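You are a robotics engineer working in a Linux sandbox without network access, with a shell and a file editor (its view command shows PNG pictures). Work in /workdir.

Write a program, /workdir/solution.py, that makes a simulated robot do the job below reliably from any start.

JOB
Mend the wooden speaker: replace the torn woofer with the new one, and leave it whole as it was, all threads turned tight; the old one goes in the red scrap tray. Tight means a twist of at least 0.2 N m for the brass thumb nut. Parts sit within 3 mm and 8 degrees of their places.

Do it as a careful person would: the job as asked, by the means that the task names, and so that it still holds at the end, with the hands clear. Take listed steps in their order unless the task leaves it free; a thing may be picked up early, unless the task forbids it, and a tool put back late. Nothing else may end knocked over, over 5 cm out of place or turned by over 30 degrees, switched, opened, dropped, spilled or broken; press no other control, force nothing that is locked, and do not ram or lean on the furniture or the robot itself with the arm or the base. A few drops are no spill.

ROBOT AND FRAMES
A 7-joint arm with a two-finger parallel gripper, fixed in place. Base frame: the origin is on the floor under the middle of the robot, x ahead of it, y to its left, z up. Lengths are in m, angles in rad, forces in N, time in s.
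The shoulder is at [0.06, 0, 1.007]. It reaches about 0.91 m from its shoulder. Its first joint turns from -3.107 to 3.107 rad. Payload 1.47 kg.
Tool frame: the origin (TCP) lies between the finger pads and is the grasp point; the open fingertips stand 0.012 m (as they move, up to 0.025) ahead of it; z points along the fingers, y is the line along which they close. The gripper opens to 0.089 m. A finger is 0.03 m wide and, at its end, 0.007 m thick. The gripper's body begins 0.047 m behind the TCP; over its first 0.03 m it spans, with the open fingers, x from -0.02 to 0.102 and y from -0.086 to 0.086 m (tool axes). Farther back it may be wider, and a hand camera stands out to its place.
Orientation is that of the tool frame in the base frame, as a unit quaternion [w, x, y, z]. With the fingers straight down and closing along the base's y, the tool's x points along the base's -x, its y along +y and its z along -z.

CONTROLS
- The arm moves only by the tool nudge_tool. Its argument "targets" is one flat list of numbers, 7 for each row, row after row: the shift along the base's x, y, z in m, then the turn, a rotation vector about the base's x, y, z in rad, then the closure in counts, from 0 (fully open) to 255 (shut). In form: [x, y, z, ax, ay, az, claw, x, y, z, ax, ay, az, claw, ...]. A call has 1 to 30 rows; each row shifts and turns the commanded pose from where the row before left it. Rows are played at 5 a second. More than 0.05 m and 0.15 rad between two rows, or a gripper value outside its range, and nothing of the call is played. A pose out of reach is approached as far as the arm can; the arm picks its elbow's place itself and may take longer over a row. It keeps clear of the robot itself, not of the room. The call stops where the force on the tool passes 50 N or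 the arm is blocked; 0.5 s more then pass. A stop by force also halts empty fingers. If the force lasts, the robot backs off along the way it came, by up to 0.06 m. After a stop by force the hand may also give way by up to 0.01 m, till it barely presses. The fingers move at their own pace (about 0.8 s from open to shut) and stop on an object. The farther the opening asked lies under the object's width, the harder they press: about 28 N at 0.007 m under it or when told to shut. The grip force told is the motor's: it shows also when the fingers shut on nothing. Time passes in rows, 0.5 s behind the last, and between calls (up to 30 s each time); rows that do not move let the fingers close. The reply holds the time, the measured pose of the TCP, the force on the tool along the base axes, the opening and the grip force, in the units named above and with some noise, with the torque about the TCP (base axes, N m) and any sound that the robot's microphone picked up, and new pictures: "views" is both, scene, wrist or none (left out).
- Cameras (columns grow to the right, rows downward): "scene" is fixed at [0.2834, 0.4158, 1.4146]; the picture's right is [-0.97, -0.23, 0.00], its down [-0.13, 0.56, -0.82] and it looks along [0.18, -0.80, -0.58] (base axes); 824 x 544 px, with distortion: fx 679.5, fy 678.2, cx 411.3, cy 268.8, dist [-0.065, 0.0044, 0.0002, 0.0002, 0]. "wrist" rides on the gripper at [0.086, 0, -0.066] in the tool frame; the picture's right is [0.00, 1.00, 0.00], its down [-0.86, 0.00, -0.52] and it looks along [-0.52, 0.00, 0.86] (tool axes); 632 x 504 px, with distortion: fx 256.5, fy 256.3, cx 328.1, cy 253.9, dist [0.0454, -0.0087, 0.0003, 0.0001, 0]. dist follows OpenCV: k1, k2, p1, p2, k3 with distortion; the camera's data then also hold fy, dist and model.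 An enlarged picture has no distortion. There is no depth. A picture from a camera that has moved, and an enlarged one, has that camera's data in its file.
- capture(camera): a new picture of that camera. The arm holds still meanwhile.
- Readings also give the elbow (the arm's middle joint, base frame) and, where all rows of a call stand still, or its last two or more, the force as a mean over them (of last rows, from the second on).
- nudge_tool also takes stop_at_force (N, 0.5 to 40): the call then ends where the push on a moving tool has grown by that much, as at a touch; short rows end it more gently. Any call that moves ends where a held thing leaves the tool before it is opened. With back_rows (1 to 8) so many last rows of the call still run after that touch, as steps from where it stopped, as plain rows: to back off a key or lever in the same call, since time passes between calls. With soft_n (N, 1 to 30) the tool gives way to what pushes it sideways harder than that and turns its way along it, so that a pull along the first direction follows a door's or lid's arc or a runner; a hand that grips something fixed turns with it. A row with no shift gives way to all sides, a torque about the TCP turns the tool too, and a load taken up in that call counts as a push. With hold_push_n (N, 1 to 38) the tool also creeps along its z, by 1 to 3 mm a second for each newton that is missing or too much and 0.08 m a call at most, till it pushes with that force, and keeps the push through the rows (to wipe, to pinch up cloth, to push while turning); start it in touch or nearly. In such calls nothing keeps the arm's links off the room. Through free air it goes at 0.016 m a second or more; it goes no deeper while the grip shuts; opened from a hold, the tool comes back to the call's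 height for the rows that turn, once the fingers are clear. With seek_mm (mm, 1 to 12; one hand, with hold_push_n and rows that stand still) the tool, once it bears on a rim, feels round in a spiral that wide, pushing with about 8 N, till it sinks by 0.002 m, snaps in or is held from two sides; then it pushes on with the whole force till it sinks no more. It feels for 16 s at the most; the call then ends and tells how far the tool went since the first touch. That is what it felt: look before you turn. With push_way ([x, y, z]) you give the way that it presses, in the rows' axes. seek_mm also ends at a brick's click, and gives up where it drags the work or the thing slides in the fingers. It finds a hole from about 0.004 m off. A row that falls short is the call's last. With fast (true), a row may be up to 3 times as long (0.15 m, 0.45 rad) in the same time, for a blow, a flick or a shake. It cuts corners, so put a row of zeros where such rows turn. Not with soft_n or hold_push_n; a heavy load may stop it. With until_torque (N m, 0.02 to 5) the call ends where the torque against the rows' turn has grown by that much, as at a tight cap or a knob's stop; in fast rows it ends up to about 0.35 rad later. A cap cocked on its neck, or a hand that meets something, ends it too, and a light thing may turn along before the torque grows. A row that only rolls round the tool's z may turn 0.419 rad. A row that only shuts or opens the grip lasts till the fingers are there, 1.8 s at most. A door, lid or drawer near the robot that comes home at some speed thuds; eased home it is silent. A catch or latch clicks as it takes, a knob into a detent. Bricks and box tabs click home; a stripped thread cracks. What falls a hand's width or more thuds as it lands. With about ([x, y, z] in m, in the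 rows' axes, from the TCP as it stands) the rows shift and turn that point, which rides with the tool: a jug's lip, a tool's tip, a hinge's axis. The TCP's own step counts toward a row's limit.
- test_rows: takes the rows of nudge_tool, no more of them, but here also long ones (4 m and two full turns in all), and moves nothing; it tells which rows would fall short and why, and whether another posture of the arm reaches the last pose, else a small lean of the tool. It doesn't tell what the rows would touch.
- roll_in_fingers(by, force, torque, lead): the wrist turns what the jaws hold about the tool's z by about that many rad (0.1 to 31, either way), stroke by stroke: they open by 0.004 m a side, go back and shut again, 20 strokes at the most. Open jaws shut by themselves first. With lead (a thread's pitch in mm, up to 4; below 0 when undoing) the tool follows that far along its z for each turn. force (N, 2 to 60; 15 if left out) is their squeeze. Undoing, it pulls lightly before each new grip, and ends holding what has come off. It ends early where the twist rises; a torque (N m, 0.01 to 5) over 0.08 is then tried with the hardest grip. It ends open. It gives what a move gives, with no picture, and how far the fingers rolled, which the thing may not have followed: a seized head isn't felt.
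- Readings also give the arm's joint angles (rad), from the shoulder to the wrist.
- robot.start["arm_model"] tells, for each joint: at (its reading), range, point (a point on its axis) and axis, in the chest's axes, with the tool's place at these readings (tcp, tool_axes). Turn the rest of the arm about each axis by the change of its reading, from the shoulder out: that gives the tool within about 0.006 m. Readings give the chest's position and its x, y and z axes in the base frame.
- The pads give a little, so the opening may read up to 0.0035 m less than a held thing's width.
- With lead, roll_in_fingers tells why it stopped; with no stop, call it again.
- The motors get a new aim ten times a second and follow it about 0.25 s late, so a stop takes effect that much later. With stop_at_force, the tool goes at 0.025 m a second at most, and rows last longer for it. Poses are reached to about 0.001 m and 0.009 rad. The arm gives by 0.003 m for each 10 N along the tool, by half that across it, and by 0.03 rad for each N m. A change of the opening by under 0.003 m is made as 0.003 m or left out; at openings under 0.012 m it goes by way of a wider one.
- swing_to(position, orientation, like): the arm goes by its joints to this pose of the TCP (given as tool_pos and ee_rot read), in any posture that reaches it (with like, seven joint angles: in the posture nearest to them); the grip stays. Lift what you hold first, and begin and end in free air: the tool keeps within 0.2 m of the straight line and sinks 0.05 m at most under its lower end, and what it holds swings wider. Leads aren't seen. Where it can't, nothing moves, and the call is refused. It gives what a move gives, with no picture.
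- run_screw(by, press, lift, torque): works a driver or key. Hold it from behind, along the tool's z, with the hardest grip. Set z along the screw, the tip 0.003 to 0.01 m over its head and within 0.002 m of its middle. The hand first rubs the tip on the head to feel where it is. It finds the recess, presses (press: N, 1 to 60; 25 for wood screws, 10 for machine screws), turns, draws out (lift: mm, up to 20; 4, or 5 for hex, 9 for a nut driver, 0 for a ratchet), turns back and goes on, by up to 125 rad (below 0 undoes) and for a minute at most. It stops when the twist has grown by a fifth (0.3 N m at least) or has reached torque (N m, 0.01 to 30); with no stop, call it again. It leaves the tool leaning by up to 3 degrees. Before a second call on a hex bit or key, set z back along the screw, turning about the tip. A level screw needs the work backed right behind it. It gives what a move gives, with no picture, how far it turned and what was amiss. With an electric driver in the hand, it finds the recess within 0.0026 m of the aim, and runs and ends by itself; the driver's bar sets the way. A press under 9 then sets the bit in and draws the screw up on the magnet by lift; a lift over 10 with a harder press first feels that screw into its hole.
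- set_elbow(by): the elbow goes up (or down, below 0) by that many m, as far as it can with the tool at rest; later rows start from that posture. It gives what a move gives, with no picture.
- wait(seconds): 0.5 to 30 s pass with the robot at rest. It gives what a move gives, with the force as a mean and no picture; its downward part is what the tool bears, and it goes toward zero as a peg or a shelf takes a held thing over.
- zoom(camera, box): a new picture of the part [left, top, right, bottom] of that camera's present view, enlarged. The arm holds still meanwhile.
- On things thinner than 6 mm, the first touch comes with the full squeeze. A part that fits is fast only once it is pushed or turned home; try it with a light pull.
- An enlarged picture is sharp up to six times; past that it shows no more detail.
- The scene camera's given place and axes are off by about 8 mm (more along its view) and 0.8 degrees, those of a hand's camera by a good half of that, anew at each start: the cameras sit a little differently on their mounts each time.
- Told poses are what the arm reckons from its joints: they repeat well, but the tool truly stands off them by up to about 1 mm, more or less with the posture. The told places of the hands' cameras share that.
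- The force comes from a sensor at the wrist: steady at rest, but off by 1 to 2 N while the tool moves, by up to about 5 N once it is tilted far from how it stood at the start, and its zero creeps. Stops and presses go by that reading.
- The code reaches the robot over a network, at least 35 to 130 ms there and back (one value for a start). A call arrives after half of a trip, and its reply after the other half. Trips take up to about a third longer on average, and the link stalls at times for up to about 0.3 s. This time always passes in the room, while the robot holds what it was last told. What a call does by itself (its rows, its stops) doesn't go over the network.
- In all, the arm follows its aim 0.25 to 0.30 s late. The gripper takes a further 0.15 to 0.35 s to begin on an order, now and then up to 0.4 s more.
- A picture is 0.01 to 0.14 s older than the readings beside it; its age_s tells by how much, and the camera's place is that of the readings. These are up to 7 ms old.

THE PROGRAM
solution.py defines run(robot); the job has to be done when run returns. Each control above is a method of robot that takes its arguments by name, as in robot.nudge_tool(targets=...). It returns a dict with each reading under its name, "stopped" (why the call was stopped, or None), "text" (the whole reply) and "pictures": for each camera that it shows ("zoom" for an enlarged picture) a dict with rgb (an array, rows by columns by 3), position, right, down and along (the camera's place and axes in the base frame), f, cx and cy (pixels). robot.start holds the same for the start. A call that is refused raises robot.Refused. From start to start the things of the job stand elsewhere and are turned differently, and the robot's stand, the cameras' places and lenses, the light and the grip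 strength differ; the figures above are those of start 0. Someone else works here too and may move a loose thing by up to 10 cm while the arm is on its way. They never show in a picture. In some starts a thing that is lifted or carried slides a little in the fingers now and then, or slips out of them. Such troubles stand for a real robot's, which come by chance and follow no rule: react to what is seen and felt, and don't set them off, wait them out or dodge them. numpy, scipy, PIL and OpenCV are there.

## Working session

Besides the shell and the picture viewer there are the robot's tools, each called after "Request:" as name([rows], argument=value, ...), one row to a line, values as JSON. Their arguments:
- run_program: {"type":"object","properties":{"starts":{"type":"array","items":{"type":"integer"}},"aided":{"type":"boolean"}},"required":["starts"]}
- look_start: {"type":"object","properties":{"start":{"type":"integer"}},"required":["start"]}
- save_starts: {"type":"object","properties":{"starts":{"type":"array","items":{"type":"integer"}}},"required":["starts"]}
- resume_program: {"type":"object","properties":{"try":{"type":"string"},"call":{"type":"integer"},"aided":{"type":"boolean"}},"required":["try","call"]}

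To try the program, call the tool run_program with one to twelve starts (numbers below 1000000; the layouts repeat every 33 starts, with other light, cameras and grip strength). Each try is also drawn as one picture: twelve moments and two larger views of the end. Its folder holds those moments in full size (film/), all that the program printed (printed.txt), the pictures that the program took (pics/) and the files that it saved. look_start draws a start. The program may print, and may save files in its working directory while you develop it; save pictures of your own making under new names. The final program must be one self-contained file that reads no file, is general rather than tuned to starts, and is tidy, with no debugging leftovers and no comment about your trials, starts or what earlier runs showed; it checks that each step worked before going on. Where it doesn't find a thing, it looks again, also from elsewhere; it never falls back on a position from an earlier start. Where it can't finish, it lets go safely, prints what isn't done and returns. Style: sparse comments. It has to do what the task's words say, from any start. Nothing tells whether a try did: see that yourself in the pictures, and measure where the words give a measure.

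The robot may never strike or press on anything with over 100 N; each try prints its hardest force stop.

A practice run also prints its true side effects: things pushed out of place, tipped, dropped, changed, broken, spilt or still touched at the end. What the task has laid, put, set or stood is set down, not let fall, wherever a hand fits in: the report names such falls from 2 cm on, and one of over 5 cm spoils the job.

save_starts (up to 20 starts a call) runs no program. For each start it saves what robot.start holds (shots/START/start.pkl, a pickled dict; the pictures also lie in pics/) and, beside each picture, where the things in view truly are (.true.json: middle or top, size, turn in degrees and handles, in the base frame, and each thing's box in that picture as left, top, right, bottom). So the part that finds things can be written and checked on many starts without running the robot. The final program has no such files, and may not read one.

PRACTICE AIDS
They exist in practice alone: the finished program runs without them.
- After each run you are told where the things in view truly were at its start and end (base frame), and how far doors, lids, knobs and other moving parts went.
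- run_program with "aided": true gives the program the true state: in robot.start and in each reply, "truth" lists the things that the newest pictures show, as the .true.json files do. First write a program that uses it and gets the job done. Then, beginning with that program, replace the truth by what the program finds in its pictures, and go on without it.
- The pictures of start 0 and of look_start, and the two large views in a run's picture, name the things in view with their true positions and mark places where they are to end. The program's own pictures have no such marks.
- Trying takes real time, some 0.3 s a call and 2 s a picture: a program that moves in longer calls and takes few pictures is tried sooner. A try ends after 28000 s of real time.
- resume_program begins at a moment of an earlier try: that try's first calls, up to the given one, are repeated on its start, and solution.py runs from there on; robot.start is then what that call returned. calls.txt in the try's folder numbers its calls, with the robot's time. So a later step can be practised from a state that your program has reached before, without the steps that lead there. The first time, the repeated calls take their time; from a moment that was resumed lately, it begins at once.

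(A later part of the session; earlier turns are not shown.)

```bash
cd /workdir && cat src/g_job.py
```

```text
# ---------------------------------------------------------------- the job

FOUND = 0.42
SEEN = 0.27
ROLL_STEP = 0.415
ROLL_STOP = 2.85
THREAD_TURNS = 6.3
TWIST = 0.32
SLACK = (0.0035, 0.012)     # by how much the fingers open wider than a part that lies astray
GIVE = 0.8 * MM             # how far the arm may yield to each newton


class Job:
    def __init__(self, robot):
        self.arm = Arm(robot)
        self.eye = Eye(self.arm)
        self.cabinet, self.tray = cabinet_part(), tray_part()
        self.torn, self.woofer = woofer_part("torn woofer"), woofer_part("new woofer")
        self.ring, self.guard = ring_part(), guard_part()
        self.nuts = [nut_part(side) for side in SIDES]
        self.caps = [cap_part("red", -1), cap_part("black", 1)]
        self.fitted = [self.torn, self.ring, *self.nuts, *self.caps, self.guard]
        self.things = [self.cabinet, self.tray, self.woofer, *self.fitted]
        self.bench = None
        self.held = self.hold = self.astray = None
        self.width = self.opening = 0.0
        self.memories, self.tried, self.decoys = [], [], []
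        self.random = np.random.default_rng(0)

    def steps(self):
        # Both nuts go on before either is tightened, or the ring tips up and jams.
        return [(self.survey, self.cabinet),
                *[(self.take_off, part) for part in (self.guard, *self.caps, *self.nuts, self.ring)],
                (self.scrap, self.torn),
                *[(self.put_on, part) for part in (self.woofer, self.ring, *self.nuts)],
                *[(self.tighten, nut) for nut in (self.nuts[1], *self.nuts)],
                *[(self.put_on, part) for part in (*self.caps, self.guard)]]

    def attempt(self, step, part):
        for tries in range(8):
            try:
                if tries:
                    self.recover(part, tries > 2)
                return step(part)
            except Retry as trouble:
                log('RETRY', trouble, brief(self.arm))  #dbg
                print(f"{trouble}; trying again")
        raise Unfinished("one step went wrong time after time")

    def recover(self, part, move):
        safe = self.holding() and part not in self.fitted and not self.astray
        self.astray = None if safe or part is self.cabinet else self.held or self.astray or part
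        self.empty_hand()
        if self.bench:
            self.locate(self.cabinet)
        if self.astray:
            self.retrieve(self.astray, move)
        self.astray = None

    def empty_hand(self):
        part = self.held
        if self.holding() and part not in self.fitted:
            self.arm.rise(part.mesh + 0.01, 4 * MM, stop_at_force=12)
            self.lay_aside(part)
        elif part:
            self.let_go()

    def withdraw(self):
        for _ in range(2):
            try:
                self.empty_hand()
            except (Retry, Unfinished):
                pass
        if self.held:
            self.lower(moved_to(self.arm.tool, (*self.arm.tool[:2, 3], TABLE + self.held.grip[2])), 4)
            self.let_go()
        self.arm.rise(max(0.0, TABLE + 0.26 - self.arm.height), 0.04)

    # ------------------------------------------------------------ getting about

    def cruise(self):
        """A height of the TCP at which the hand and what it holds pass over the speaker."""
        tallest = 0.14 if self.guard in self.fitted else self.cabinet.size[2]
        if self.astray:
            tallest += 1.2 * self.astray.size[0]
        if not self.held:
            return TABLE + tallest + 0.047
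        return TABLE + tallest + self.held.grip[2] + (0.012 if self.held.small else 0.02)

    def go(self, T):
        if not self.arm.travel(T, self.cruise(), 0.02 if self.held else 0.038):
            raise Retry("the hand was stopped on its way")

    def lower(self, T, force):
        """Straight down until the hand bears on something; tells how far above T that was."""
        arm, near, aim = self.arm, raised(T, 5 * MM), raised(T, -4 * MM - force * GIVE)
        if arm.height < near[2, 3] + MM or arm.move(near, 3 * MM, stop_at_force=force):
            if arm.move(aim, 1.5 * MM, stop_at_force=force):
                arm.rise(arm.height - aim[2, 3])
        log('lower', force, (arm.tool[:3, 3] - T[:3, 3]) * 1000, brief(arm))  #dbg
        return arm.height - T[2, 3]

    def viewpoint(self, place, size, yaw=None):
        T = hand((*place[:2], self.cruise()), bearing(place) if yaw is None else yaw)
        T = T @ frame((0.45 * min(size, 0.12) - 0.055, 0, 0))
        if workable(T, 0):
            return T
        if radius(place) < 0.5:
            return hand(polar(max(radius(place), 0.33), bearing(place), self.cruise()), bearing(place))
        return within_reach(hand(polar(radius(place) - 0.12, bearing(place), self.cruise() + 0.03),
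                                 bearing(place), 0.6))

    def look_at(self, part, margin=0.015):
        return self.eye.look(apply(part.pose, part.shape[:, :3]), margin)

    def look_round(self, part, place, size, points):
        """Three pictures of a place, from different sides that show as many of these points as can be."""
        tools = [within_reach(self.viewpoint(place, size, bearing(place) + turn) @ frame((x, y, 0)))
                 for turn, x, y in self.random.uniform((-2.4, -0.04, -0.07), (2.4, 0.045, 0.07), (80, 3))]
        tools = [T for T in tools if radius(T[:3, 3]) > 0.31]
        cameras = (np.array(tools) @ self.eye.mount)[:, :3, 3]
        sight = np.array([self.bench.in_sight(part, points[:60], camera) for camera in cameras])
        wanted, away, views = np.ones(sight.shape[1]), 0.16, []
        for _ in range(3):
            best = np.argmax((sight @ wanted + 0.05 * wanted.sum()) * away)
            wanted[sight[best]] *= 0.5
            away = np.minimum(away, np.linalg.norm(cameras - cameras[best], axis=1))
            self.go(tools[best])
            self.arm.rest()
            views.append(self.bench.shade(self.eye.look(circle(*place, size, 12)[:, :3], 0.4 * size), part))
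        return views

    def remember(self, view):
        """Keeps a picture, and where things stood in it, to compare with later."""
        self.memories.append((view, [thing.pose for thing in self.things]))
        del self.memories[5:-2]

    def revisit(self, view):
        self.arm.set_claw(view.opening)
        self.go(view.tool)
        self.arm.settle(view.tool, MM)
        return self.eye.look()

    # ------------------------------------------------------------ the cabinet

    def seat(self, part):
        return self.cabinet.pose @ part.seat

    def place_cabinet(self, T):
        self.cabinet.pose = level(*T[:2, 3], TABLE, yaw_of(T))
        for part in self.fitted:
            part.pose = self.seat(part) @ part.off

    def set_on_cabinet(self, part, T):
        part.pose, part.off = T, inv(self.seat(part)) @ T
        if part not in self.fitted:
            self.fitted.append(part)

    def bore(self):
        filled = self.torn in self.fitted or self.woofer in self.fitted
        return circle(BORE, 0, 0.0843, 0.04, 60) if filled else circle(BORE, 0, 0.082, 0.0468, 60)

    def speaker(self):
        """The cabinet with what is on it, as one thing to look for."""
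        shapes = [self.cabinet.shape]
        if self.ring in self.fitted:
            shapes += [circle(BORE, 0, 0.098, r, 70) for r in self.ring.rings[1]]
        else:
            shapes.append(self.bore())
        if self.guard in self.fitted:
            shapes.append(circle(0, 0, 0.14, 0.011, 36))
        return replace(self.cabinet, shape=join(*shapes))

    def marks(self):
        """The sharp edges by which the cabinet's place is measured."""
        shapes = [circle(*TWEETER, 0.026, 48), circle(*TWEETER, 0.0123, 20), self.bore()]
        shapes += [circle(a * 0.107, b * 0.072, 0.092, 0.0032, 10) for a in SIDES for b in SIDES
                   if self.guard not in self.fitted]
        for nut in self.nuts:
            x, y, z = nut.seat[:3, 3]
            bare = join(rod((x, y, z + 0.002), (x, y, 0.111), 8, 0.003), circle(x, y, 0.113, 0.002, 10))
            shapes.append(placed(nut.seat @ nut.off, nut.shape) if nut in self.fitted else bare)
        return join(*shapes)

    def measure_cabinet(self, view, T):
        return self.eye.refine([view], self.marks(), T, (MM, MM, 0.3 * MM, 0, 0, 0.01), np.array([1.5, 0.8, 0.6]) * MM)

    # ------------------------------------------------------------ finding

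    def sweep(self, bearings, reach=0.43):
        views = []
        for angle in sorted(set(np.clip(bearings, -SWEEP_LIMIT, SWEEP_LIMIT)),
                            reverse=bool(bearing(self.arm.tool[:3, 3]) > np.mean(bearings))):
            self.go(hand(polar(reach, angle, TABLE + 0.34), angle, 0.72))
            views.append(self.eye.look())
        return views

    def search(self, view, part, near, span):
        """A part's best pose and score on the bench, away from the things that it could be taken for."""
        if part is self.tray:
            return self.eye.search_tray(view, part, near, span)
        if part is self.cabinet:
            return self.eye.search(view, self.speaker(), near, span)
        others = [other for other in self.things if other is not part and other.pose is not None
                  and (other is self.cabinet or other.size == part.size)]
        return self.eye.search(view, part, near, span, count=6 if part.repeat else 20, barred=lambda T: any(
            footprint(other, other.pose, T[:3, 3], 0) for other in others))

    def spot_in(self, views, part, errors=(0,)):
        T, score = best_of(self.search(view, part, polar(0.6, bearing(view.tool[:3, 3]), TABLE + dz), 0.45)
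                           for view in views for dz in errors)
        log('spot_in', part.name, pp(T), round(score, 2))  #dbg
        return level(*T[:2, 3], TABLE, yaw_of(T)) if score > FOUND else None

    def survey(self, cabinet):
        arm, scene = self.arm, self.arm.robot.start["pictures"]["scene"]
        eye, way = np.array(scene["position"]), np.array(scene["along"])
        middle, here = bearing(eye + way * (TABLE - eye[2]) / way[2]), bearing(arm.tool[:3, 3])
        arm.rise(max(0.0, TABLE + 0.3 - arm.height))
        arm.swing(hand(polar(0.43, here, TABLE + 0.34), here, 0.72))
        views, missing, measured = [], "the speaker", False
        for offsets, reach in (((-1, -0.5, 0, 0.5, 1), 0.43), ((-1.45, -0.25, 0.75, 1.45), 0.38),
                               ((-2, -0.75, 0.25, 1.25, 2), 0.5)):
            views += self.sweep(middle + np.array(offsets), reach)
            if not measured:
                cabinet.pose = self.spot_in(views, cabinet, np.arange(-2, 3) * 5 * MM)
                measured = cabinet.pose is not None and self.calibrate()
            if not measured:
                continue
            for view in views:
                view.mask(self.eye.mount)
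            self.tray.pose, self.woofer.pose = self.spot_in(views, self.tray), self.spot_in(views, self.woofer)
            if self.tray.pose is None or self.woofer.pose is None:
                missing = "the scrap tray" if self.tray.pose is None else "the new woofer"
                continue
            self.bench = Bench(self.eye, views, cabinet, self.tray, self.things)
            if any(self.plan_spots(margin) for margin in (MARGINS[:1] if len(views) <= 5 else MARGINS)):
                for view in views:
                    self.remember(view)
                return
            missing = "room to lay the parts aside"
        raise Unfinished(missing + " was not found")

    def calibrate(self):
        speaker, sightings = self.speaker(), []
        for k, roll in enumerate((-0.8, -2.3, 2.3, 0.8)):
            place = speaker.pose[:3, 3]
            T = hand((*place[:2], TABLE + 0.215), bearing(place) - roll) @ frame((0, 0.035 * (-1) ** k, 0))
            self.go(within_reach(T))
            self.arm.rest()
            view = self.look_at(speaker, 0.02)
            T, score = best_of(self.eye.search(view, speaker, place + (0, 0, dz), 0.13)
                               for dz in np.arange(-4, 5) * 4 * MM)
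            log('calib view', pp(T), round(score, 2), self.arm.joints)  #dbg
            if score > FOUND:
                T = self.eye.refine([view], speaker.shape, T, [5 * MM] * 3 + [0.01] * 3, np.array([3, 2, 1]) * MM)
                speaker.pose = level(*T[:2, 3], TABLE, yaw_of(T))
                sightings = [(v, P) for v, P in sightings if gap(P, T) < 0.04] + [(view, T)]
        if len(sightings) < 3:
            return False
        shape = join(self.marks(), placed(self.guard.seat, self.guard.shape),
                     *[circle(BORE, 0, 0.098, r, 70) for r in self.ring.rings[1]])
        self.place_cabinet(self.eye.calibrate(shape, sightings))
        for view, _ in sightings:  #dbg
            log('residual', diff(self.cabinet.pose, self.measure_cabinet(view, self.cabinet.pose)))  #dbg
        return True

    def locate(self, part, yaw=None):
        """Looks closely at a thing that stands on the bench, and hunts for it if it has gone."""
        for misses in range(8):
            self.go(self.viewpoint(part.pose[:3, 3], part.size[0], yaw))
            self.arm.rest()
            view, old = self.look_at(part, 0.02), part.pose
            T, score = self.search(view, part, (*old[:2, 3], TABLE), 0.025)
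            log('locate', part.name, pp(T), round(score, 2), diff(old, T), truth(part, T))  #dbg
            if score < (SEEN if part.small else FOUND):
                if part.width:
                    raise Retry(f"the {part.name} is not where it was")
                self.hunt(part, misses)
                continue
            T = level(*T[:2, 3], TABLE, yaw_of(T))
            if part is self.cabinet:
                T = self.measure_cabinet(view, T)
                log('   cabinet', diff(old, T))  #dbg
                if apart(part, old, T) > MM:
                    self.place_cabinet(T)
            else:
                part.pose = part.least_turned(T, old)
            if gap(old, T) < (3 * MM if part is self.cabinet else 0.012):
                if not self.astray:
                    self.remember(self.eye.look())
                return
        raise Unfinished(f"the {part.name} was not found")

    def hunt(self, part, round_):
        """Searches the bench round the place where a thing was last seen, from several sides."""
        place = part.pose[:3, 3]
        for out, side in ((0, 0), (0, 0.14), (0, -0.14), (-0.14, 0), (0.14, 0))[round_ % 3:]:
            r, angle = radius(place) + out, bearing(place) + side / radius(place)
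            self.go(within_reach(hand(polar(max(r - 0.14, 0.32), angle, TABLE + 0.2 + part.size[0]), angle, 0.45)))
            self.arm.rest()
            T, score = self.search(self.eye.look(), part, polar(r, angle, TABLE), 0.17)
            log('hunt', part.name, pp(T), round(score, 2), truth(part, T))  #dbg
            if score > FOUND:
                part.pose = level(*T[:2, 3], TABLE, yaw_of(T))
< truncated lines 308-502 >
...is[1], axis[0])) @ frame(turn=(0, np.arccos(min(axis[2], 1)), 0))
        part.pose = unspun if part.small else part.least_turned(T, part.pose)

    def examine(self, part, place, span):
        """The best pose for a part round a place, and its rating after a second set of pictures."""
        bench, whole, views, poses = self.bench, part.from_any_side(), [], []
        middles = rests = bench.resting_places(part, place, span + 0.01, self.random)
        place = np.array([*place[:2], bench.terrain(place, part) + part.middle()[2]])
        for _ in range(2):
            views = self.look_round(part, place, max(span, 0.04) + part.size[0], middles) + views
            poses += self.eye.scan(views, whole, middles, bench.besides(part), self.random)
            T, score = self.eye.confirm(views, whole, poses)
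            log('examine', part.name, np.array(place) * 100, pp(T), T is not None and round(T[2, 2], 2), round(score, 2), truth(part, T))  #dbg
            if score < 0.2:
                return None, 0.0
            place, span = apply(T, part.middle()), 0.004 + 0.15 * part.size[0]
            if bench.taken(part, place) or np.linalg.norm(rests - place, axis=1).min() > span:
                return None, 0.0
            middles, poses = place + self.random.uniform(-span, span, (3000, 3)), [T]
        score += 0.07 * (gap(T, self.seat(part)) < 3 * MM and T[2, 2] > 0.97)
        return T, score - 0.08 * sum(np.linalg.norm(place - decoy) < 0.012 for decoy in self.decoys)

    def over_seat(self, part):
        """Counts a part as fitted if it has stayed on its seat or come back onto it."""
        off = inv(self.seat(part)) @ part.least_turned(part.pose, self.seat(part))
        if part.small and off[2, 2] > 0.97 and np.linalg.norm(off[:2, 3]) < 3 * MM:
            off = frame((0, 0, max(off[2, 3], 0)))
        play = min(3 * MM + 0.1 * part.mesh, part.size[0] / 3)
        if off[2, 3] < part.mesh and apart(part, off, frame((0, 0, off[2, 3]))) < play:
            self.set_on_cabinet(part, self.seat(part) @ off)
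        elif part in self.fitted:
            self.fitted.remove(part)
        return part in self.fitted

    def rate_grips(self, part, choices):
        """Grips on a part that lies anyhow; those cost least that are clear of things and fit to stand it up."""
        grips, widths, bites = part.odd_grips(choices[:, :6])
        tools, costs = part.pose @ grips, np.full(len(grips), np.inf)
        openings = widths + np.interp(choices[:, 6], (-1, 1), SLACK)
        ok = workable(tools, 0.04) & (tools[:, 2, 2] < -0.4)
        costs[ok] = (part.landings(grips[ok])[1].min(0) + tilt_of(tools[ok]) ** 2 + 12 * np.exp(-bites[ok] / 0.003)
                     + 2 * self.bench.clash(tools[ok], openings[ok], self.things)
                     + 2 * self.bench.clash(tools[ok], widths[ok], self.bench.besides(part)))
        for tried in self.tried:
            costs += 4 * (np.linalg.norm((tools - tried)[:, :3, :3], axis=(1, 2)) < 0.5)
        return costs, tools, widths, openings

    def odd_grip(self, part):
        choices = self.random.uniform(-1, 1, (20000, 7))
        for kept, spread in ((200, 0.1), (80, 0.06), (30, 0.03), (10, 0.015)):
            best = choices[np.argsort(self.rate_grips(part, choices)[0])[:kept]]
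            steps = self.random.normal(0, spread, (3000 // kept, kept, 7)) * (0.5, 0.5, 4, 3, 3, 0, 4)
            choices = np.clip(np.vstack([best, *(best + steps)]), -1, 1)
        costs, tools, widths, openings = self.rate_grips(part, choices)
        best = np.argmin(costs)
        if costs[best] > 100:
            raise Unfinished(f"the {part.name} lies where the fingers cannot get at it")
        log('odd grip', pp(tools[best]), 'landing %.2f w %.4f bite %.1f cost %.1f' % (part.landings(inv(part.pose) @ tools[[best]])[1].min(), widths[best], part.odd_grips(choices[[best], :6])[2][0] * 1000, costs[best]), 'slack %.1f' % ((openings - widths)[best] * 1000), apply(inv(tools[best]) @ part.pose, part.middle()) * 1000, self.bench.clash(tools[[best]], openings[best], self.things), self.bench.clash(tools[[best]], widths[best], self.bench.besides(part)))  #dbg
        return tools[best], widths[best], openings[best]

    def stand_up(self, part):
        """Moves a part to a free spot, turned as far upright as the hand can; tells whether that is enough."""
        arm = self.arm
        tool, width, opening = self.odd_grip(part)
        self.tried.append(tool)
        way = part.pose[:3, 2] if not part.small else np.array([0, 0, 1.0])
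        way = way - tool[:3, 1] * (way @ tool[:3, 1])
        arm.set_claw(opening)
        self.go(frame(0.035 * way) @ tool)
        arm.settle(frame(0.035 * way) @ tool, 0.8 * MM)
        self.decoys.append(apply(part.pose, part.middle()))
        self.close_on(part, tool, width)
        if not arm.rise(0.03, 3 * MM, stop_at_force=9):
            self.let_go()
            raise Retry(f"the {part.name} is caught")
        self.tried, self.decoys = [], []
        return self.lay_aside(part)

    def stands_free(self, part):
        bench = self.bench
        grip, pose, _ = self.choose_grip(part, [self.seat(part)], part.mesh + 0.02)
        return (grip is not None and not bench.reserved(part, 0.04)[bench.cells(pose[:3, 3])]
                and bench.clash(np.array([pose @ grip]), part.opening + 0.01, bench.besides(part))[0] < 0.5)

    def retrieve(self, part, move):
        """Sees to it that a part is on its seat, or else stands free on the bench; if asked, on another spot."""
        for _ in range(6):
            self.seek(part)
            if self.over_seat(part):
                return
            if part.pose[2, 2] > (0.99 if part.small else 0.999) and part.pose[2, 3] < TABLE + 3 * MM:
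                part.pose = level(*part.pose[:2, 3], TABLE, yaw_of(part.pose))
                if not part.small or not move and self.stands_free(part):
                    return
            guard = self.guard
            if part.small and footprint(guard, guard.pose, part.pose[:3, 3], 0.01) and part.pose[2, 3] < TABLE + 0.03:
                self.fetch(guard)
                self.lay_aside(guard)
            elif self.stand_up(part):
                return
        raise Retry(f"the {part.name} does not stay upright")

    # ------------------------------------------------------------ threads

    def spin(self, nut, way, turns, **options):
        """Turns the gripped nut stroke by stroke, following its thread; way 1 undoes."""
        arm, angle = self.arm, 2 * np.pi * turns
        floor = self.seat(nut)[2, 3] + nut.grip[2] - MM
        while angle > ROLL_STEP:
            if ROLL_STOP + way * arm.joints[6] < min(angle, 2.0):
                arm.set_claw(nut.opening)
                count = int((ROLL_STOP - way * arm.joints[6]) / ROLL_STEP)
                arm.play([np.zeros(6)] * 3 + [(0, 0, 0, 0, 0, -way * ROLL_STEP)] * count)
                arm.grip(0)
            if not self.holding():
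                raise Retry("the fingers lost a thumb nut")
            before = arm.joints[6]
            climb = way * ROLL_STEP * PITCH / (2 * np.pi) * (way > 0 or arm.height > floor)
            count = int(min(ROLL_STOP + way * before, angle) / ROLL_STEP)
            arm.play([(0, 0, climb, 0, 0, way * ROLL_STEP)] * count, **options)
            log('   stroke', count, arm.tool[:3, 3] * 1000, brief(arm))  #dbg
            turned = way * (before - arm.joints[6])
            if arm.stopped or turned < 0.1:
                return
            angle -= turned

    def unscrew(self, nut):
        for turns in (THREAD_TURNS + 0.7 - nut.off[2, 3] / PITCH, 1.5, 1.5, 3):
            self.spin(nut, 1, turns)
            if not self.is_fast():
                return
        raise Retry("a thumb nut does not come off")

    def run_down(self, nut):
        """Starts the nut on its thread and leaves it a turn short of the ring."""
        arm = self.arm
        axis = self.seat(nut)[:3, 3]
        if np.linalg.norm(arm.tool[:2, 3] - axis[:2]) > 1.3 * MM or tilt_of(arm.tool) > 0.03:
            arm.grip(nut.opening)
            arm.settle(hand(axis + (0, 0, THREAD_TURNS * PITCH + nut.grip[2]), heading(arm.tool)))
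            arm.grip(0)
        self.spin(nut, -1, THREAD_TURNS - 1, until_torque=0.15)
        if not self.is_fast():
            raise Retry("a thumb nut did not take its thread")

    def tighten(self, nut):
        arm = self.arm
        if nut not in self.fitted or nut.off[2, 3] > 3 * MM:
            self.put_on(nut)
        self.grasp(nut, self.seat_grip(nut))
        for _ in range(3):
            arm.read(arm.robot.roll_in_fingers(by=12, lead=PITCH / MM, force=30, torque=TWIST))
            log('tighten', arm.tool[:3, 3] * 1000, brief(arm))  #dbg
            if "torque asked" in arm.stopped:
                self.let_go()
                return self.inspect(nut)
            arm.settle(hand(self.seat(nut)[:3, 3] + nut.grip, heading(arm.tool)))
            arm.grip(0)
            if not self.is_fast():
                break
        raise Retry("a thumb nut does not come tight")

    # ------------------------------------------------------------ taking apart

    def pull_out(self, part, grip):
        self.grasp(part, grip)
        if part in self.nuts:
            self.unscrew(part)
        self.lift(max(0.005, (self.seat(part) @ grip)[2, 3] + part.mesh + 0.01 - self.arm.height)
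                  if part in self.fitted else 0.02)

    def take_off(self, part):
        if part not in self.fitted:
            return self.locate(part)
        self.locate(self.cabinet, heading(part.pose @ self.seat_grip(part)))
        self.pull_out(part, self.seat_grip(part))
        self.lay_aside(part)

    def scrap(self, part):
        tray = self.tray
        self.locate(tray)
        goals = [T @ level(-0.0165, 0, TRAY_FLOOR) for T in tray.alike(tray.pose)]
        self.locate(self.cabinet if part in self.fitted else part)
        grip, pose, goal = self.choose_grip(part, goals, 0.04)
        if grip is None:
            raise Unfinished("the scrap tray is out of reach")
        part.pose = pose
        self.pull_out(part, grip)
        self.set_down(goal)
        self.locate(part)
        self.locate(tray)
        if not footprint(tray, tray.pose, part.pose[:3, 3], -0.03):
            raise Retry(f"the {part.name} is not in the tray")

    # ------------------------------------------------------------ putting together

    def fetch(self, part):
        """Takes a part in a grip that suits its place; one that is too far for that is brought nearer first."""
        for _ in range(3):
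            grip, pose, _ = self.choose_grip(part, [self.seat(part)], part.mesh + 0.02)
            self.locate(part, None if grip is None else heading(pose @ grip))
            grip, pose, _ = self.choose_grip(part, [self.seat(part)], part.mesh + 0.02)
            suits = grip is not None and tilt_of(grip) < tilt_of(self.seat_grip(part)) + 0.06
            if not suits:
                other, other_pose, _ = self.choose_grip(part)
                if other is not None and self.free_spot(part, other, other_pose @ other) is not None:
                    grip, pose = other, other_pose
                else:
                    suits = True
            if grip is None:
                break
            part.pose = pose
            self.grasp(part, grip)
            self.lift(0.02)
            if suits:
                return
            self.lay_aside(part)
        raise Unfinished(f"the {part.name} is out of reach")

    def hover(self, part, seat):
        """Holds the part just over its posts, studs or sockets, as it truly sits in the fingers."""
        for _ in range(3):
            self.arm.settle(raised(seat, part.mesh + 0.008) @ inv(self.hold), 0.8 * MM)
            if self.check_hold() < 1.5 * MM:
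                break
        self.arm.settle(raised(seat, part.mesh + 0.003) @ inv(self.hold))

    def press(self, part, home):
        """Pushes a part home; tells whether it got there."""
        if not part.snaps:
            return -3 * MM < self.lower(home, part.push) < 2 * MM
        self.arm.heard = ""
        for force in (part.push, part.push + 8):
            self.lower(home, force)
            if "snap" in self.arm.heard:
                return True
        return self.arm.height < home[2, 3] + MM and self.is_fast()

    def insert(self, part):
        arm = self.arm
        stop = THREAD_TURNS * PITCH * (part in self.nuts)
        self.go(raised(self.seat(part), part.mesh + 0.01) @ inv(self.hold))
        for shift in [(0, 0, 0)] * 2 + list(circle(0, 0, 0, 1.3 * MM, 5)[:, :3]):
            seat = self.seat(part) @ frame(shift)
            self.hover(part, seat)
            home = raised(seat, stop) @ inv(self.hold)
            short = self.lower(home, 4)
            seated = short < part.mesh - 3 * MM and self.press(part, home) if part.push else abs(short) < 2.5 * MM
            if not self.holding():
                raise Retry(f"the {part.name} has slipped out of the fingers")
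            if seated:
                return
            arm.rise(home[2, 3] - stop + part.mesh + 0.008 - arm.height, 3 * MM)
        raise Retry(f"the {part.name} does not go into its place")

    def sits(self, part, views):
        seat = self.seat(part)
        sizes = (3 * MM, 3 * MM, 8 * MM, 0.08, 0.08, 0.05) if part.repeat else (1.5 * MM, 1.5 * MM, 0.012, 0, 0, 0)
        T, _ = self.eye.track(views, part, seat, sizes)
        log('inspect', part.name, diff(seat, T), round(self.eye.rating(views, part, T), 2), round(apart(part, seat, T) * 1000, 1), truth(part, T))  #dbg
        return self.eye.rating(views, part, T) > FOUND and apart(part, seat, T) < 2.6 * MM

    def inspect(self, part):
        """Looks whether a part that was just let go of is in its seat; in doubt, from more sides."""
        self.set_on_cabinet(part, self.seat(part))
        if not self.sits(part, [self.look_at(part)]):
            self.locate(self.cabinet)
            views = self.look_round(part, part.pose[:3, 3], part.size[0], apply(part.pose, part.shape[::9, :3]))
            if not self.sits(part, views):
                raise Retry(f"the {part.name} does not sit right")

    def put_on(self, part):
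        self.locate(self.cabinet)
        if part in self.fitted:
            self.pull_out(part, self.seat_grip(part))
        else:
            self.fetch(part)
        self.insert(part)
        self.set_on_cabinet(part, self.seat(part))
        if part in self.nuts:
            self.run_down(part)
        self.let_go()
        self.inspect(part)


def run(robot):
    job = Job(robot)
    steps = job.steps()
    try:
        while steps:
            job.attempt(*steps[0])
            steps.pop(0)
    except (Unfinished, robot.Refused) as trouble:
        print(f"Stopped: {trouble}. Not done:",
              ", ".join(f"{step.__name__.replace('_', ' ')} the {part.name}" for step, part in steps))
    job.withdraw()
```

```bash
cd /workdir && sed -n 305,505p src/g_job.py
```

```text
            log('hunt', part.name, pp(T), round(score, 2), truth(part, T))  #dbg
            if score > FOUND:
                part.pose = level(*T[:2, 3], TABLE, yaw_of(T))
                if part is self.cabinet:
                    self.place_cabinet(T)
                return
        raise Unfinished(f"the {part.name} was not found")

    # ------------------------------------------------------------ room for the parts

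    def plan_spots(self, margin):
        """Sets room aside for each part that will have to stand on the bench."""
        parts = [self.guard, self.ring, self.woofer, *self.nuts, *self.caps]
        for part in parts:
            part.spot = None
        for part in parts:
            grip = self.choose_grip(part)[0] if part is self.woofer else self.seat_grip(part)
            if part is not self.woofer or grip is not None and tilt_of(grip) > 0.01:
                part.spot = self.bench.find_spot(part, grip, self.seat(part) @ grip, margin)
                log('spot', part.name, pp(part.spot), margin)  #dbg
                if part.spot is None:
                    return False
        return True

    def free_spot(self, part, grip, near):
        spots = (self.bench.find_spot(part, grip, near, margin, heed) for heed in (True, False) for margin in MARGINS)
        return next((spot for spot in spots if spot is not None), None)

    def lay_aside(self, part):
        """Puts the held part on a free spot, as nearly upright as the hand can turn it; tells whether it stands."""
        grips = [inv(self.hold)]
        stands = not part.small or (tilt_of(grips[0]) < 0.5 and self.hold[2, 2] < 0
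                                   and self.hold[0, 2] > LEANS[0]
                                   and apply(grips[0], hand_points(self.width))[:, 2].min() > -MM)
        if not stands:
            under, price = part.landings(np.array(grips))
            grips = [hand(-under[k, 0], 0, LEANS[k]) for k in np.argsort(price[:, 0])]
        for grip in grips:
            spot = self.free_spot(part, grip, self.seat(part) @ grip if stands else self.arm.tool @ level(0, 0, 0, 1))
            if spot is not None:
                break
        else:
            raise Unfinished(f"there is no room to put the {part.name} down")
        log('aside', part.name, pp(spot), pp(spot @ grip), round(float(roll_of(spot @ grip)), 2), stands)  #dbg
        try:
            self.set_down(spot, None if stands else grip)
        except Retry:
            if self.holding():
                self.bench.shun(part, spot)
            raise
        part.spot = None
        return stands

    # ------------------------------------------------------------ gripping

    def seat_grip(self, part):
        for grip in part.grips():
            if workable(self.seat(part) @ grip, part.mesh + 0.02):
                return grip
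        raise Unfinished(f"the place of the {part.name} is out of reach")

    def choose_grip(self, part, goals=(), lift=0.03):
        """A grip, the pose to take the part in and the goal for it, with the most room for the hand."""
        seated = part in self.fitted
        options, least = [], None
        for rank, grip in enumerate(part.grips()):
            if least is not None and tilt_of(grip) > least + 0.01:
                break
            for goal in [T for T in goals if workable(T @ grip, lift)] if goals else [None]:
                for turned, pose in enumerate([part.pose] if seated else part.alike(part.pose)):
                    if workable(pose @ grip, 0.03 + part.mesh * seated):
                        least = tilt_of(grip)
                        ends = [T @ grip for T in (pose, goal) if T is not None]
                        cost = 0.1 * rank + 0.05 * abs(roll_of(ends[0]) - roll_of(ends[-1]))
                        cost += 0.15 * part.repeat * turned + 2000 * sum(self.bench.crowding(T, part) for T in ends)
                        options.append((cost, grip, pose, goal))
        return min(options, key=lambda option: option[0])[1:] if options else (None, None, None)

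    def holding(self):
        return bool(self.held) and (-3 if self.held.small else -5) < (self.arm.opening - self.width) / MM < 4

    def grasp(self, part, grip):
        arm = self.arm
        arm.set_claw(part.opening)
        self.go(raised(part.pose @ grip, 0.03))
        arm.settle(raised(part.pose @ grip, 0.03), 0.8 * MM)
        view = self.look_at(part)
        T, score = self.eye.track([view], part, part.pose, (5 * MM, 5 * MM, 0.3 * MM, 0, 0, 0.05 * bool(part.repeat)))
        log('last look', part.name, diff(part.pose, T), round(score, 2), truth(part, T))  #dbg
        if score < SEEN or gap(T, part.pose) > 4 * MM:
            raise Retry(f"the {part.name} is not where it was")
        if part not in self.fitted:
            part.pose = moved_to(T, (*T[:2, 3], part.pose[2, 3]))
        arm.settle(raised(part.pose @ grip, 0.03), 0.8 * MM)
        self.close_on(part, part.pose @ grip, part.width)

    def close_on(self, part, tool, width):
        arm, start = self.arm, self.arm.tool
        self.width, self.opening = width, arm.opening
        if arm.move(tool, 4 * MM, stop_at_force=5):
            arm.settle(tool, 0.6 * MM)
        elif not arm.is_at(tool, 1.5 * MM, 0.03):
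            arm.move(start, 0.01)
            raise Retry(f"the fingers met something over the {part.name}")
        arm.grip(0)
        self.held, self.hold = part, inv(arm.tool) @ part.pose
        log('grasp', part.name, diff(tool, arm.tool), round(tilt_of(tool), 2), brief(arm))  #dbg
        if not self.holding():
            raise Retry(f"the fingers missed the {part.name}")
        if part not in self.fitted:
            centre = (0, 0, part.size[2] / 2) if part.small else apply(inv(part.pose) @ tool, (0, 0, 0.018))
            self.hold = frame((0, -apply(self.hold, centre)[1], 0)) @ self.hold

    def lift(self, height):
        arm, part = self.arm, self.held
        freed = arm.rise(min(height, 0.012), 2 * MM) and self.holding()
        log('lift', brief(arm))  #dbg
        if freed and part in self.fitted:
            self.fitted.remove(part)
        if not (freed and (height < 0.014 or arm.rise(height - 0.012, 6 * MM)) and self.holding()):
            raise Retry(f"the {part.name} did not come along")

    def check_hold(self):
        """Measures how the part sits in the fingers; tells by how much that has changed."""
        arm, part = self.arm, self.held
        if not self.holding():
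            raise Retry(f"the {part.name} has slipped out of the fingers")
        old = part.pose = arm.tool @ self.hold
        view = self.look_at(part)
        sizes = (8 * MM, MM, 8 * MM, 0.03, 0.2, 0.1) if part.repeat else (6 * MM, 0.5 * MM, 6 * MM, 0, 0.15, 0)
        T, score = self.eye.track([view], part, old, sizes, arm.tool @ frame((0, 0, 0.015)))
        change = apart(part, old, T)
        log('hold', part.name, diff(old, T), round(score, 2), round(self.eye.score([view], part.shape, old), 2), truth(part, T))  #dbg
        if score < SEEN or not part.repeat and change < 1.5 * MM:
            return 0.0
        self.hold = inv(view.tool) @ T
        return change

    def is_fast(self):
        """Tries the gripped part with a light pull."""
        arm, bottom = self.arm, self.arm.tool
        arm.rise(4 * MM + 4 * GIVE, MM, stop_at_force=4)
        fast = self.holding() and arm.height < bottom[2, 3] + 3 * MM
        log('pull', fast, diff(bottom, arm.tool), brief(arm))  #dbg
        if fast:
            arm.move(bottom)
        return fast

    def let_go(self):
        arm, part = self.arm, self.held
        if part not in self.fitted:
            T = arm.tool @ self.hold
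            part.pose = level(*T[:2, 3], TABLE, yaw_of(T))
        arm.grip(self.opening)
        self.held = None
        arm.rise(0.03, 0.01)

    def set_down(self, goal, grip=None):
        """Sets the held part down by the given grip, or else as it is seen to sit in the fingers."""
        part, over = self.held, raised(goal, 0.04)
        self.go(over @ (inv(self.hold) if grip is None else grip))
        if grip is None:
            if self.check_hold() > 1.5 * MM:
                self.arm.settle(over @ inv(self.hold), MM)
            grip = inv(self.hold)
        short = self.lower(goal @ grip, 3.5)
        if not self.holding() or not -4 * MM < short < 6 * MM:
            raise Retry(f"the {part.name} did not come down where it should")
        self.let_go()
        part.pose = goal

    # ------------------------------------------------------------ parts that have gone astray

    def seek(self, part):
        """Finds a part wherever and however it lies: at its last place, else where pictures have changed."""
        bench, last = self.bench, apply(part.pose, part.middle())
        span = 0.04 if part.small else 0.13
        found = [self.examine(part, last, span)]
        if found[0][1] < FOUND:
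            chances = bench.chances(part, [(view, poses, self.revisit(view)) for view, poses in self.memories])
            merit = chances / (0.25 + np.linalg.norm((bench.grid - last)[..., :2], axis=2))
            keepmap(chances)  #dbg
            bonus = 0.2 * ndimage.maximum_filter(chances, 5) - 0.03
            for _ in range(16):
                rated = [(T, score + bonus[bench.cells(apply(T, part.middle()))]) for T, score in found if score]
                if best_of(rated)[1] > FOUND:
                    break
                place = bench.grid.reshape(-1, 3)[np.argmax(merit)]
                log('   try', place * 100, round(chances.ravel()[np.argmax(merit)], 2))  #dbg
                merit[abs(bench.grid - place).max(2) < 0.85 * span] = 0
                found.append(self.examine(part, place, span))
            found = rated
        T, score = best_of(found)
        log('sought', round(score, 2))  #dbg
        if score < SEEN:
            raise Unfinished(f"the {part.name} was not found")
        axis = T[:3, 2]
        unspun = level(*T[:3, 3], np.arctan2(axis[1], axis[0])) @ frame(turn=(0, np.arccos(min(axis[2], 1)), 0))
        part.pose = unspun if part.small else part.least_turned(T, part.pose)

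    def examine(self, part, place, span):
```

```bash
cd /workdir && cat src/a_core.py src/d_arm.py
```

```text
"""Replace the torn woofer of the wooden speaker and put the speaker together again."""
from dataclasses import dataclass, field, replace
from itertools import product

import cv2
import numpy as np
from scipy import ndimage
from scipy.optimize import least_squares
from scipy.spatial.transform import Rotation

TABLE = 0.74
SHOULDER = np.array([0.06, 0.0, 1.007])
MM = 0.001
SIDES = (1, -1)


class Unfinished(Exception):
    """The job cannot go on."""


class Retry(Exception):
    """A step went wrong in a way that a fresh look and a fresh grip may mend."""


# ---------------------------------------------------------------- frames

def wrap(angle):
    return (angle + np.pi) % (2 * np.pi) - np.pi


def frame(shift=(0, 0, 0), turn=(0, 0, 0)):
    T = np.eye(4)
    T[:3, :3] = Rotation.from_rotvec(turn).as_matrix()
    T[:3, 3] = shift
    return T


def frames(x):
    T = np.tile(np.eye(4), (len(x), 1, 1))
    T[:, :3, :3], T[:, :3, 3] = Rotation.from_rotvec(x[:, 3:]).as_matrix(), x[:, :3]
    return T


def level(x, y, z, yaw=0.0):
    return frame((x, y, z), (0, 0, yaw))


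def raised(T, dz):
    return frame((0, 0, dz)) @ T


def moved_to(T, position):
    return frame(np.asarray(position) - T[:3, 3]) @ T


def inv(T):
    return np.linalg.inv(T)


def apply(T, points):
    return np.asarray(points, float) @ T[:3, :3].T + T[:3, 3]


def spread_out(poses, points):
    return points @ np.swapaxes(poses[:, :3, :3], 1, 2) + poses[:, None, :3, 3]


def turn_of(T):
    return Rotation.from_matrix(T[:3, :3]).as_rotvec()


def yaw_of(T):
    return np.arctan2(T[1, 0], T[0, 0])


def tilt_of(T):
    return np.arccos(np.minimum(1.0, abs(T[..., 2, 2])))


def gap(A, B):
    return np.linalg.norm(A[:2, 3] - B[:2, 3])


def bearing(p):
    return np.arctan2(p[..., 1] - SHOULDER[1], p[..., 0] - SHOULDER[0])


def radius(p):
    return np.hypot(p[..., 0] - SHOULDER[0], p[..., 1] - SHOULDER[1])


def polar(r, angle, z):
    return np.array([SHOULDER[0] + r * np.cos(angle), SHOULDER[1] + r * np.sin(angle), z])


def hand(position, yaw, lean=0.0):
    """Tool pose with the fingers down, x along yaw, and the tips swung towards x by lean."""
    return level(*position, yaw) @ frame(turn=(np.pi, 0, 0)) @ frame(turn=(0, lean, 0))


# ---------------------------------------------------------------- shapes
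# A shape is an array of edge points: place (3), direction (3), the signed radius for the outline
# of a round rod, and what has to show with the edge: a face (1 top, -1 foot) or a wall (1 outer, -1 inner).

def circle(x, y, z, r, n, face=0, wall=0):
    a = (np.arange(n) + 0.5) / n * 2 * np.pi
    return np.stack([x + r * np.cos(a), y + r * np.sin(a), z + 0 * a,
                     -np.sin(a), np.cos(a), 0 * a, 0 * a, face + 0 * a, wall + 0 * a], 1)


def knurl(z, r, n):
    ridges = circle(0, 0, z, r, n, wall=1)
    ridges[:, 3:6] = 0.01 * ridges[:, 3:6] + (0, 0, 1)
    return ridges


def line(p, q, n, r=0.0, face=0):
    p, q = np.array(p, float), np.array(q, float)
    places = p + (np.arange(n)[:, None] + 0.5) / n * (q - p)
    return np.hstack([places, np.tile([*(q - p) / np.linalg.norm(q - p), r, face, 0], (n, 1))])


def rod(p, q, n, r):
    return np.vstack([line(p, q, n, r), line(p, q, n, -r)])


def oblong(a, b, z, corner, n):
    return join(*[line((corner - a, s * b, z), (a - corner, s * b, z), n) for s in SIDES],
                *[line((s * a, corner - b, z), (s * a, b - corner, z), int(n * b / a)) for s in SIDES])


def join(*shapes):
    return np.vstack(shapes)


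def placed(T, shape):
    return np.hstack([apply(T, shape[:, :3]), shape[:, 3:6] @ T[:3, :3].T, shape[:, 6:]])


# ---------------------------------------------------------------- bodies
# A body is a list of upright blocks. A block with a wall is hollow; with a slope, its top sinks inwards.

def block(a, b, low, high, at=(0, 0), corner=0.0, wall=1.0, slope=0.0):
    return at, (a - corner, b - corner), corner, wall, low, high, slope


def drum(r, low, high, at=(0, 0), **details):
    return block(r, r, low, high, at, r, **details)


def distance(body, points):
    """From each point to a body; below 0 inside it."""
    least, z = np.inf, points[:, 2]
    for at, core, corner, wall, low, high, slope in body:
        x, y = (abs(points[:, :2] - at) - core).T
        out = np.hypot(np.maximum(x, 0), np.maximum(y, 0)) + np.minimum(np.maximum(x, y), 0) - corner
        over = (z - high - slope * np.minimum(out, 0)) / np.hypot(1, slope)
        least = np.minimum(least, np.max([out, -out - wall, low - z, over], 0))
    return least


# ---------------------------------------------------------------- the arm

FULL_OPENING = 0.089
REACH = 0.642
ROLL_LIMIT = 2.7
SWEEP_LIMIT = 1.93          # beyond this bearing the folded arm meets the robot's own body


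def wrist_of(T):
    return T[..., :3, 3] - 0.247 * T[..., :3, 2]


def stretch(T):
    """How far the arm has to stretch from the shoulder for this tool pose."""
    wrist = wrist_of(T) - SHOULDER
    along = (wrist * T[..., :3, 2]).sum(-1)
    return np.hypot(along, np.sqrt(np.maximum((wrist ** 2).sum(-1) - along ** 2, 0)) - 0.076)


def within_reach(T):
    while stretch(T) > REACH + 0.003 and radius(T[:3, 3]) > 0.3:
        T = moved_to(T, polar(radius(T[:3, 3]) - 0.002, bearing(T[:3, 3]), T[2, 3]))
    return T


def heading(T):
    return np.arctan2(T[..., 0, 1], -T[..., 1, 1])


def roll_of(T):
    """About the angle of the arm's last joint."""
    return wrap(bearing(T[..., :3, 3]) - heading(T))


def workable(T, lift):
    """Whether the hand can stand at T and go straight up from there."""
    lean, roll, wrist = np.hypot(T[..., 0, 2], T[..., 1, 2]), abs(roll_of(T)), wrist_of(T)
    # Unless the hand leans sideways, the wrist's joint hangs under it.
    joint = wrist[..., 2] - 0.076 * lean * (abs(roll - 1.6) > 0.45)
    return ((np.maximum(stretch(T), stretch(raised(T, lift))) < REACH) & (roll < ROLL_LIMIT)
            & (radius(T[..., :3, 3]) > 0.3 + 0.25 * lean) & (joint > TABLE + 0.105)
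            & (abs(bearing(wrist)) < SWEEP_LIMIT + np.interp(radius(wrist), (0.33, 0.55), (0, 0.35))))


def erect(T):
    """A steeply leaning hand stands up before it travels."""
    return within_reach(hand(T[:3, 3], heading(T))) if tilt_of(T) > 0.85 and radius(T[:3, 3]) < 0.75 else T


def between(A, B, share):
    return moved_to(frame(turn=share * turn_of(B @ inv(A))) @ A, A[:3, 3] + share * (B[:3, 3] - A[:3, 3]))


def straight(A, B, step):
    length, turn = np.linalg.norm(B[:3, 3] - A[:3, 3]), np.linalg.norm(turn_of(B @ inv(A)))
    n = int(max(1, np.ceil(length / step), np.ceil(turn / 0.13)))
    return [between(A, B, k / n) for k in range(1, n + 1)]


def arc(A, B, last_joint, step):
    """Poses from A to B round the shoulder, with the last joint kept in its range."""
    a, b = (np.array([radius(T[:3, 3]), bearing(T[:3, 3]), T[2, 3], roll_of(T),
                      *turn_of(inv(hand(T[:3, 3], heading(T))) @ T)]) for T in (A, B))
    a[3] = last_joint + wrap(a[3] - last_joint)
    d = b - a
    length = np.linalg.norm([d[0], d[1] * max(a[0], b[0]), d[2]])
    turn = abs(d[1] - d[3]) + np.linalg.norm(d[4:])
    n = int(max(1, np.ceil(length / step), np.ceil(turn / 0.125)))
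    steps = [a + d * k / n for k in range(1, n + 1)]
    return [within_reach(hand(polar(*s[:3]), s[1] - s[3]) @ frame(turn=s[4:])) for s in steps]


class Arm:
    def __init__(self, robot):
        self.robot = robot
        self.claw = 0.0
        self.heard = ""
        self.read(robot.start)

    def read(self, reply):
        w, x, y, z = reply["ee_rot"]
        self.tool = frame(reply["tool_pos"], Rotation.from_quat([x, y, z, w]).as_rotvec())
        self.force, self.torque, self.text = np.array(reply["ft_force"]), np.array(reply["torque"]), reply["text"]  #dbg
        self.opening = reply["gripper_width"]
        self.joints = np.array(reply["joint angles"])
        self.stopped = reply["stopped"] or ""
        self.heard += "".join(line for line in reply["text"].splitlines() if "heard" in line)
        return not self.stopped

    @property
    def height(self):
        return self.tool[2, 3]

    def play(self, rows, **options):
        """Plays rows of shift and turn; False if the arm was stopped."""
        # The robot rounds each row to four places, so what is left over goes into the next.
        rows = np.diff(np.round(np.cumsum([np.zeros(6), *rows], 0), 4), axis=0)
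        for first in range(0, len(rows), 30):
            targets = [float(v) for row in rows[first:first + 30] for v in (*row, self.claw)]
            if not self.read(self.robot.nudge_tool(targets=targets, **options)):
                return False
        return True

    def follow(self, poses, step=0.045, **options):
        rows, last = [], self.tool
        for pose in poses:
            for T in straight(last, pose, step):
                rows.append([*(T[:3, 3] - last[:3, 3]), *turn_of(T @ inv(last))])
                last = T
        return self.play(rows, **options)

    def move(self, T, step=0.04, **options):
        return self.follow([T], step, **options)

    def rise(self, dz, step=0.02, **options):
        return self.move(within_reach(raised(self.tool, dz)), step, **options)

    def is_at(self, T, distance, angle):
        return (np.linalg.norm((T[:3, 3] - self.tool[:3, 3]) * (1, 1, 0.5)) < distance
                and np.linalg.norm(turn_of(T @ inv(self.tool))) < angle)

    def settle(self, T, distance=0.45 * MM):
        for share in (1.0, 0.7, 0.6, 0.5):
            if self.is_at(T, distance, 0.007):
                break
            self.move(between(self.tool, T, share), 0.015, stop_at_force=8)
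        log('   settled', share, diff(T, self.tool))  #dbg

    def route(self, T, cruise, step):
        up, over = (within_reach(raised(P, max(0, cruise - P[2, 3]))) for P in (self.tool, T))
        return [up, erect(up), *arc(erect(up), erect(over), self.joints[6], step), over]

    def travel(self, T, cruise, step):
        """Up to the cruising height, across, and gently down to T."""
        way = self.route(T, cruise, step)
        over = way[-1]
        if not self.follow(way):
            return False
        if abs(self.joints[4]) > 0.3:
            self.read(self.robot.set_elbow(by=0.2))
        # Near the shoulder the first and third joints can wind up against each other.
        if abs(self.joints[2]) > 1.2 or not self.is_at(over, 0.02, 0.1):
            log('   off course', diff(over, self.tool), self.joints)  #dbg
            self.rise(0.05)
            self.swing(within_reach(raised(over, 0.05)))
            log('   swung', diff(over, self.tool), self.joints)  #dbg
            if not (self.is_at(raised(over, 0.05), 0.05, 0.1) and self.move(over)):
                return False
        return over[2, 3] < T[2, 3] + MM or self.move(within_reach(T), 0.02, stop_at_force=7)

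    def swing(self, T):
        x, y, z, w = Rotation.from_matrix(T[:3, :3]).as_quat()
        like = [bearing(T[:3, 3]), 0.0, 0.0, 1.6, 0.0, 1.2, roll_of(T)]
        try:
            return self.read(self.robot.swing_to(position=T[:3, 3].tolist(), orientation=[w, x, y, z],
                                                 like=[float(q) for q in like]))
        except self.robot.Refused:
            return False

    def set_claw(self, opening):
        """The opening for the moves to come."""
        self.claw = float(np.clip(255 * (1 - opening / FULL_OPENING), 0, 255))

    def grip(self, opening):
        self.set_claw(opening)
        return self.play([np.zeros(6)])

    def rest(self, seconds=0.5):
        return self.read(self.robot.wait(seconds=seconds))
```

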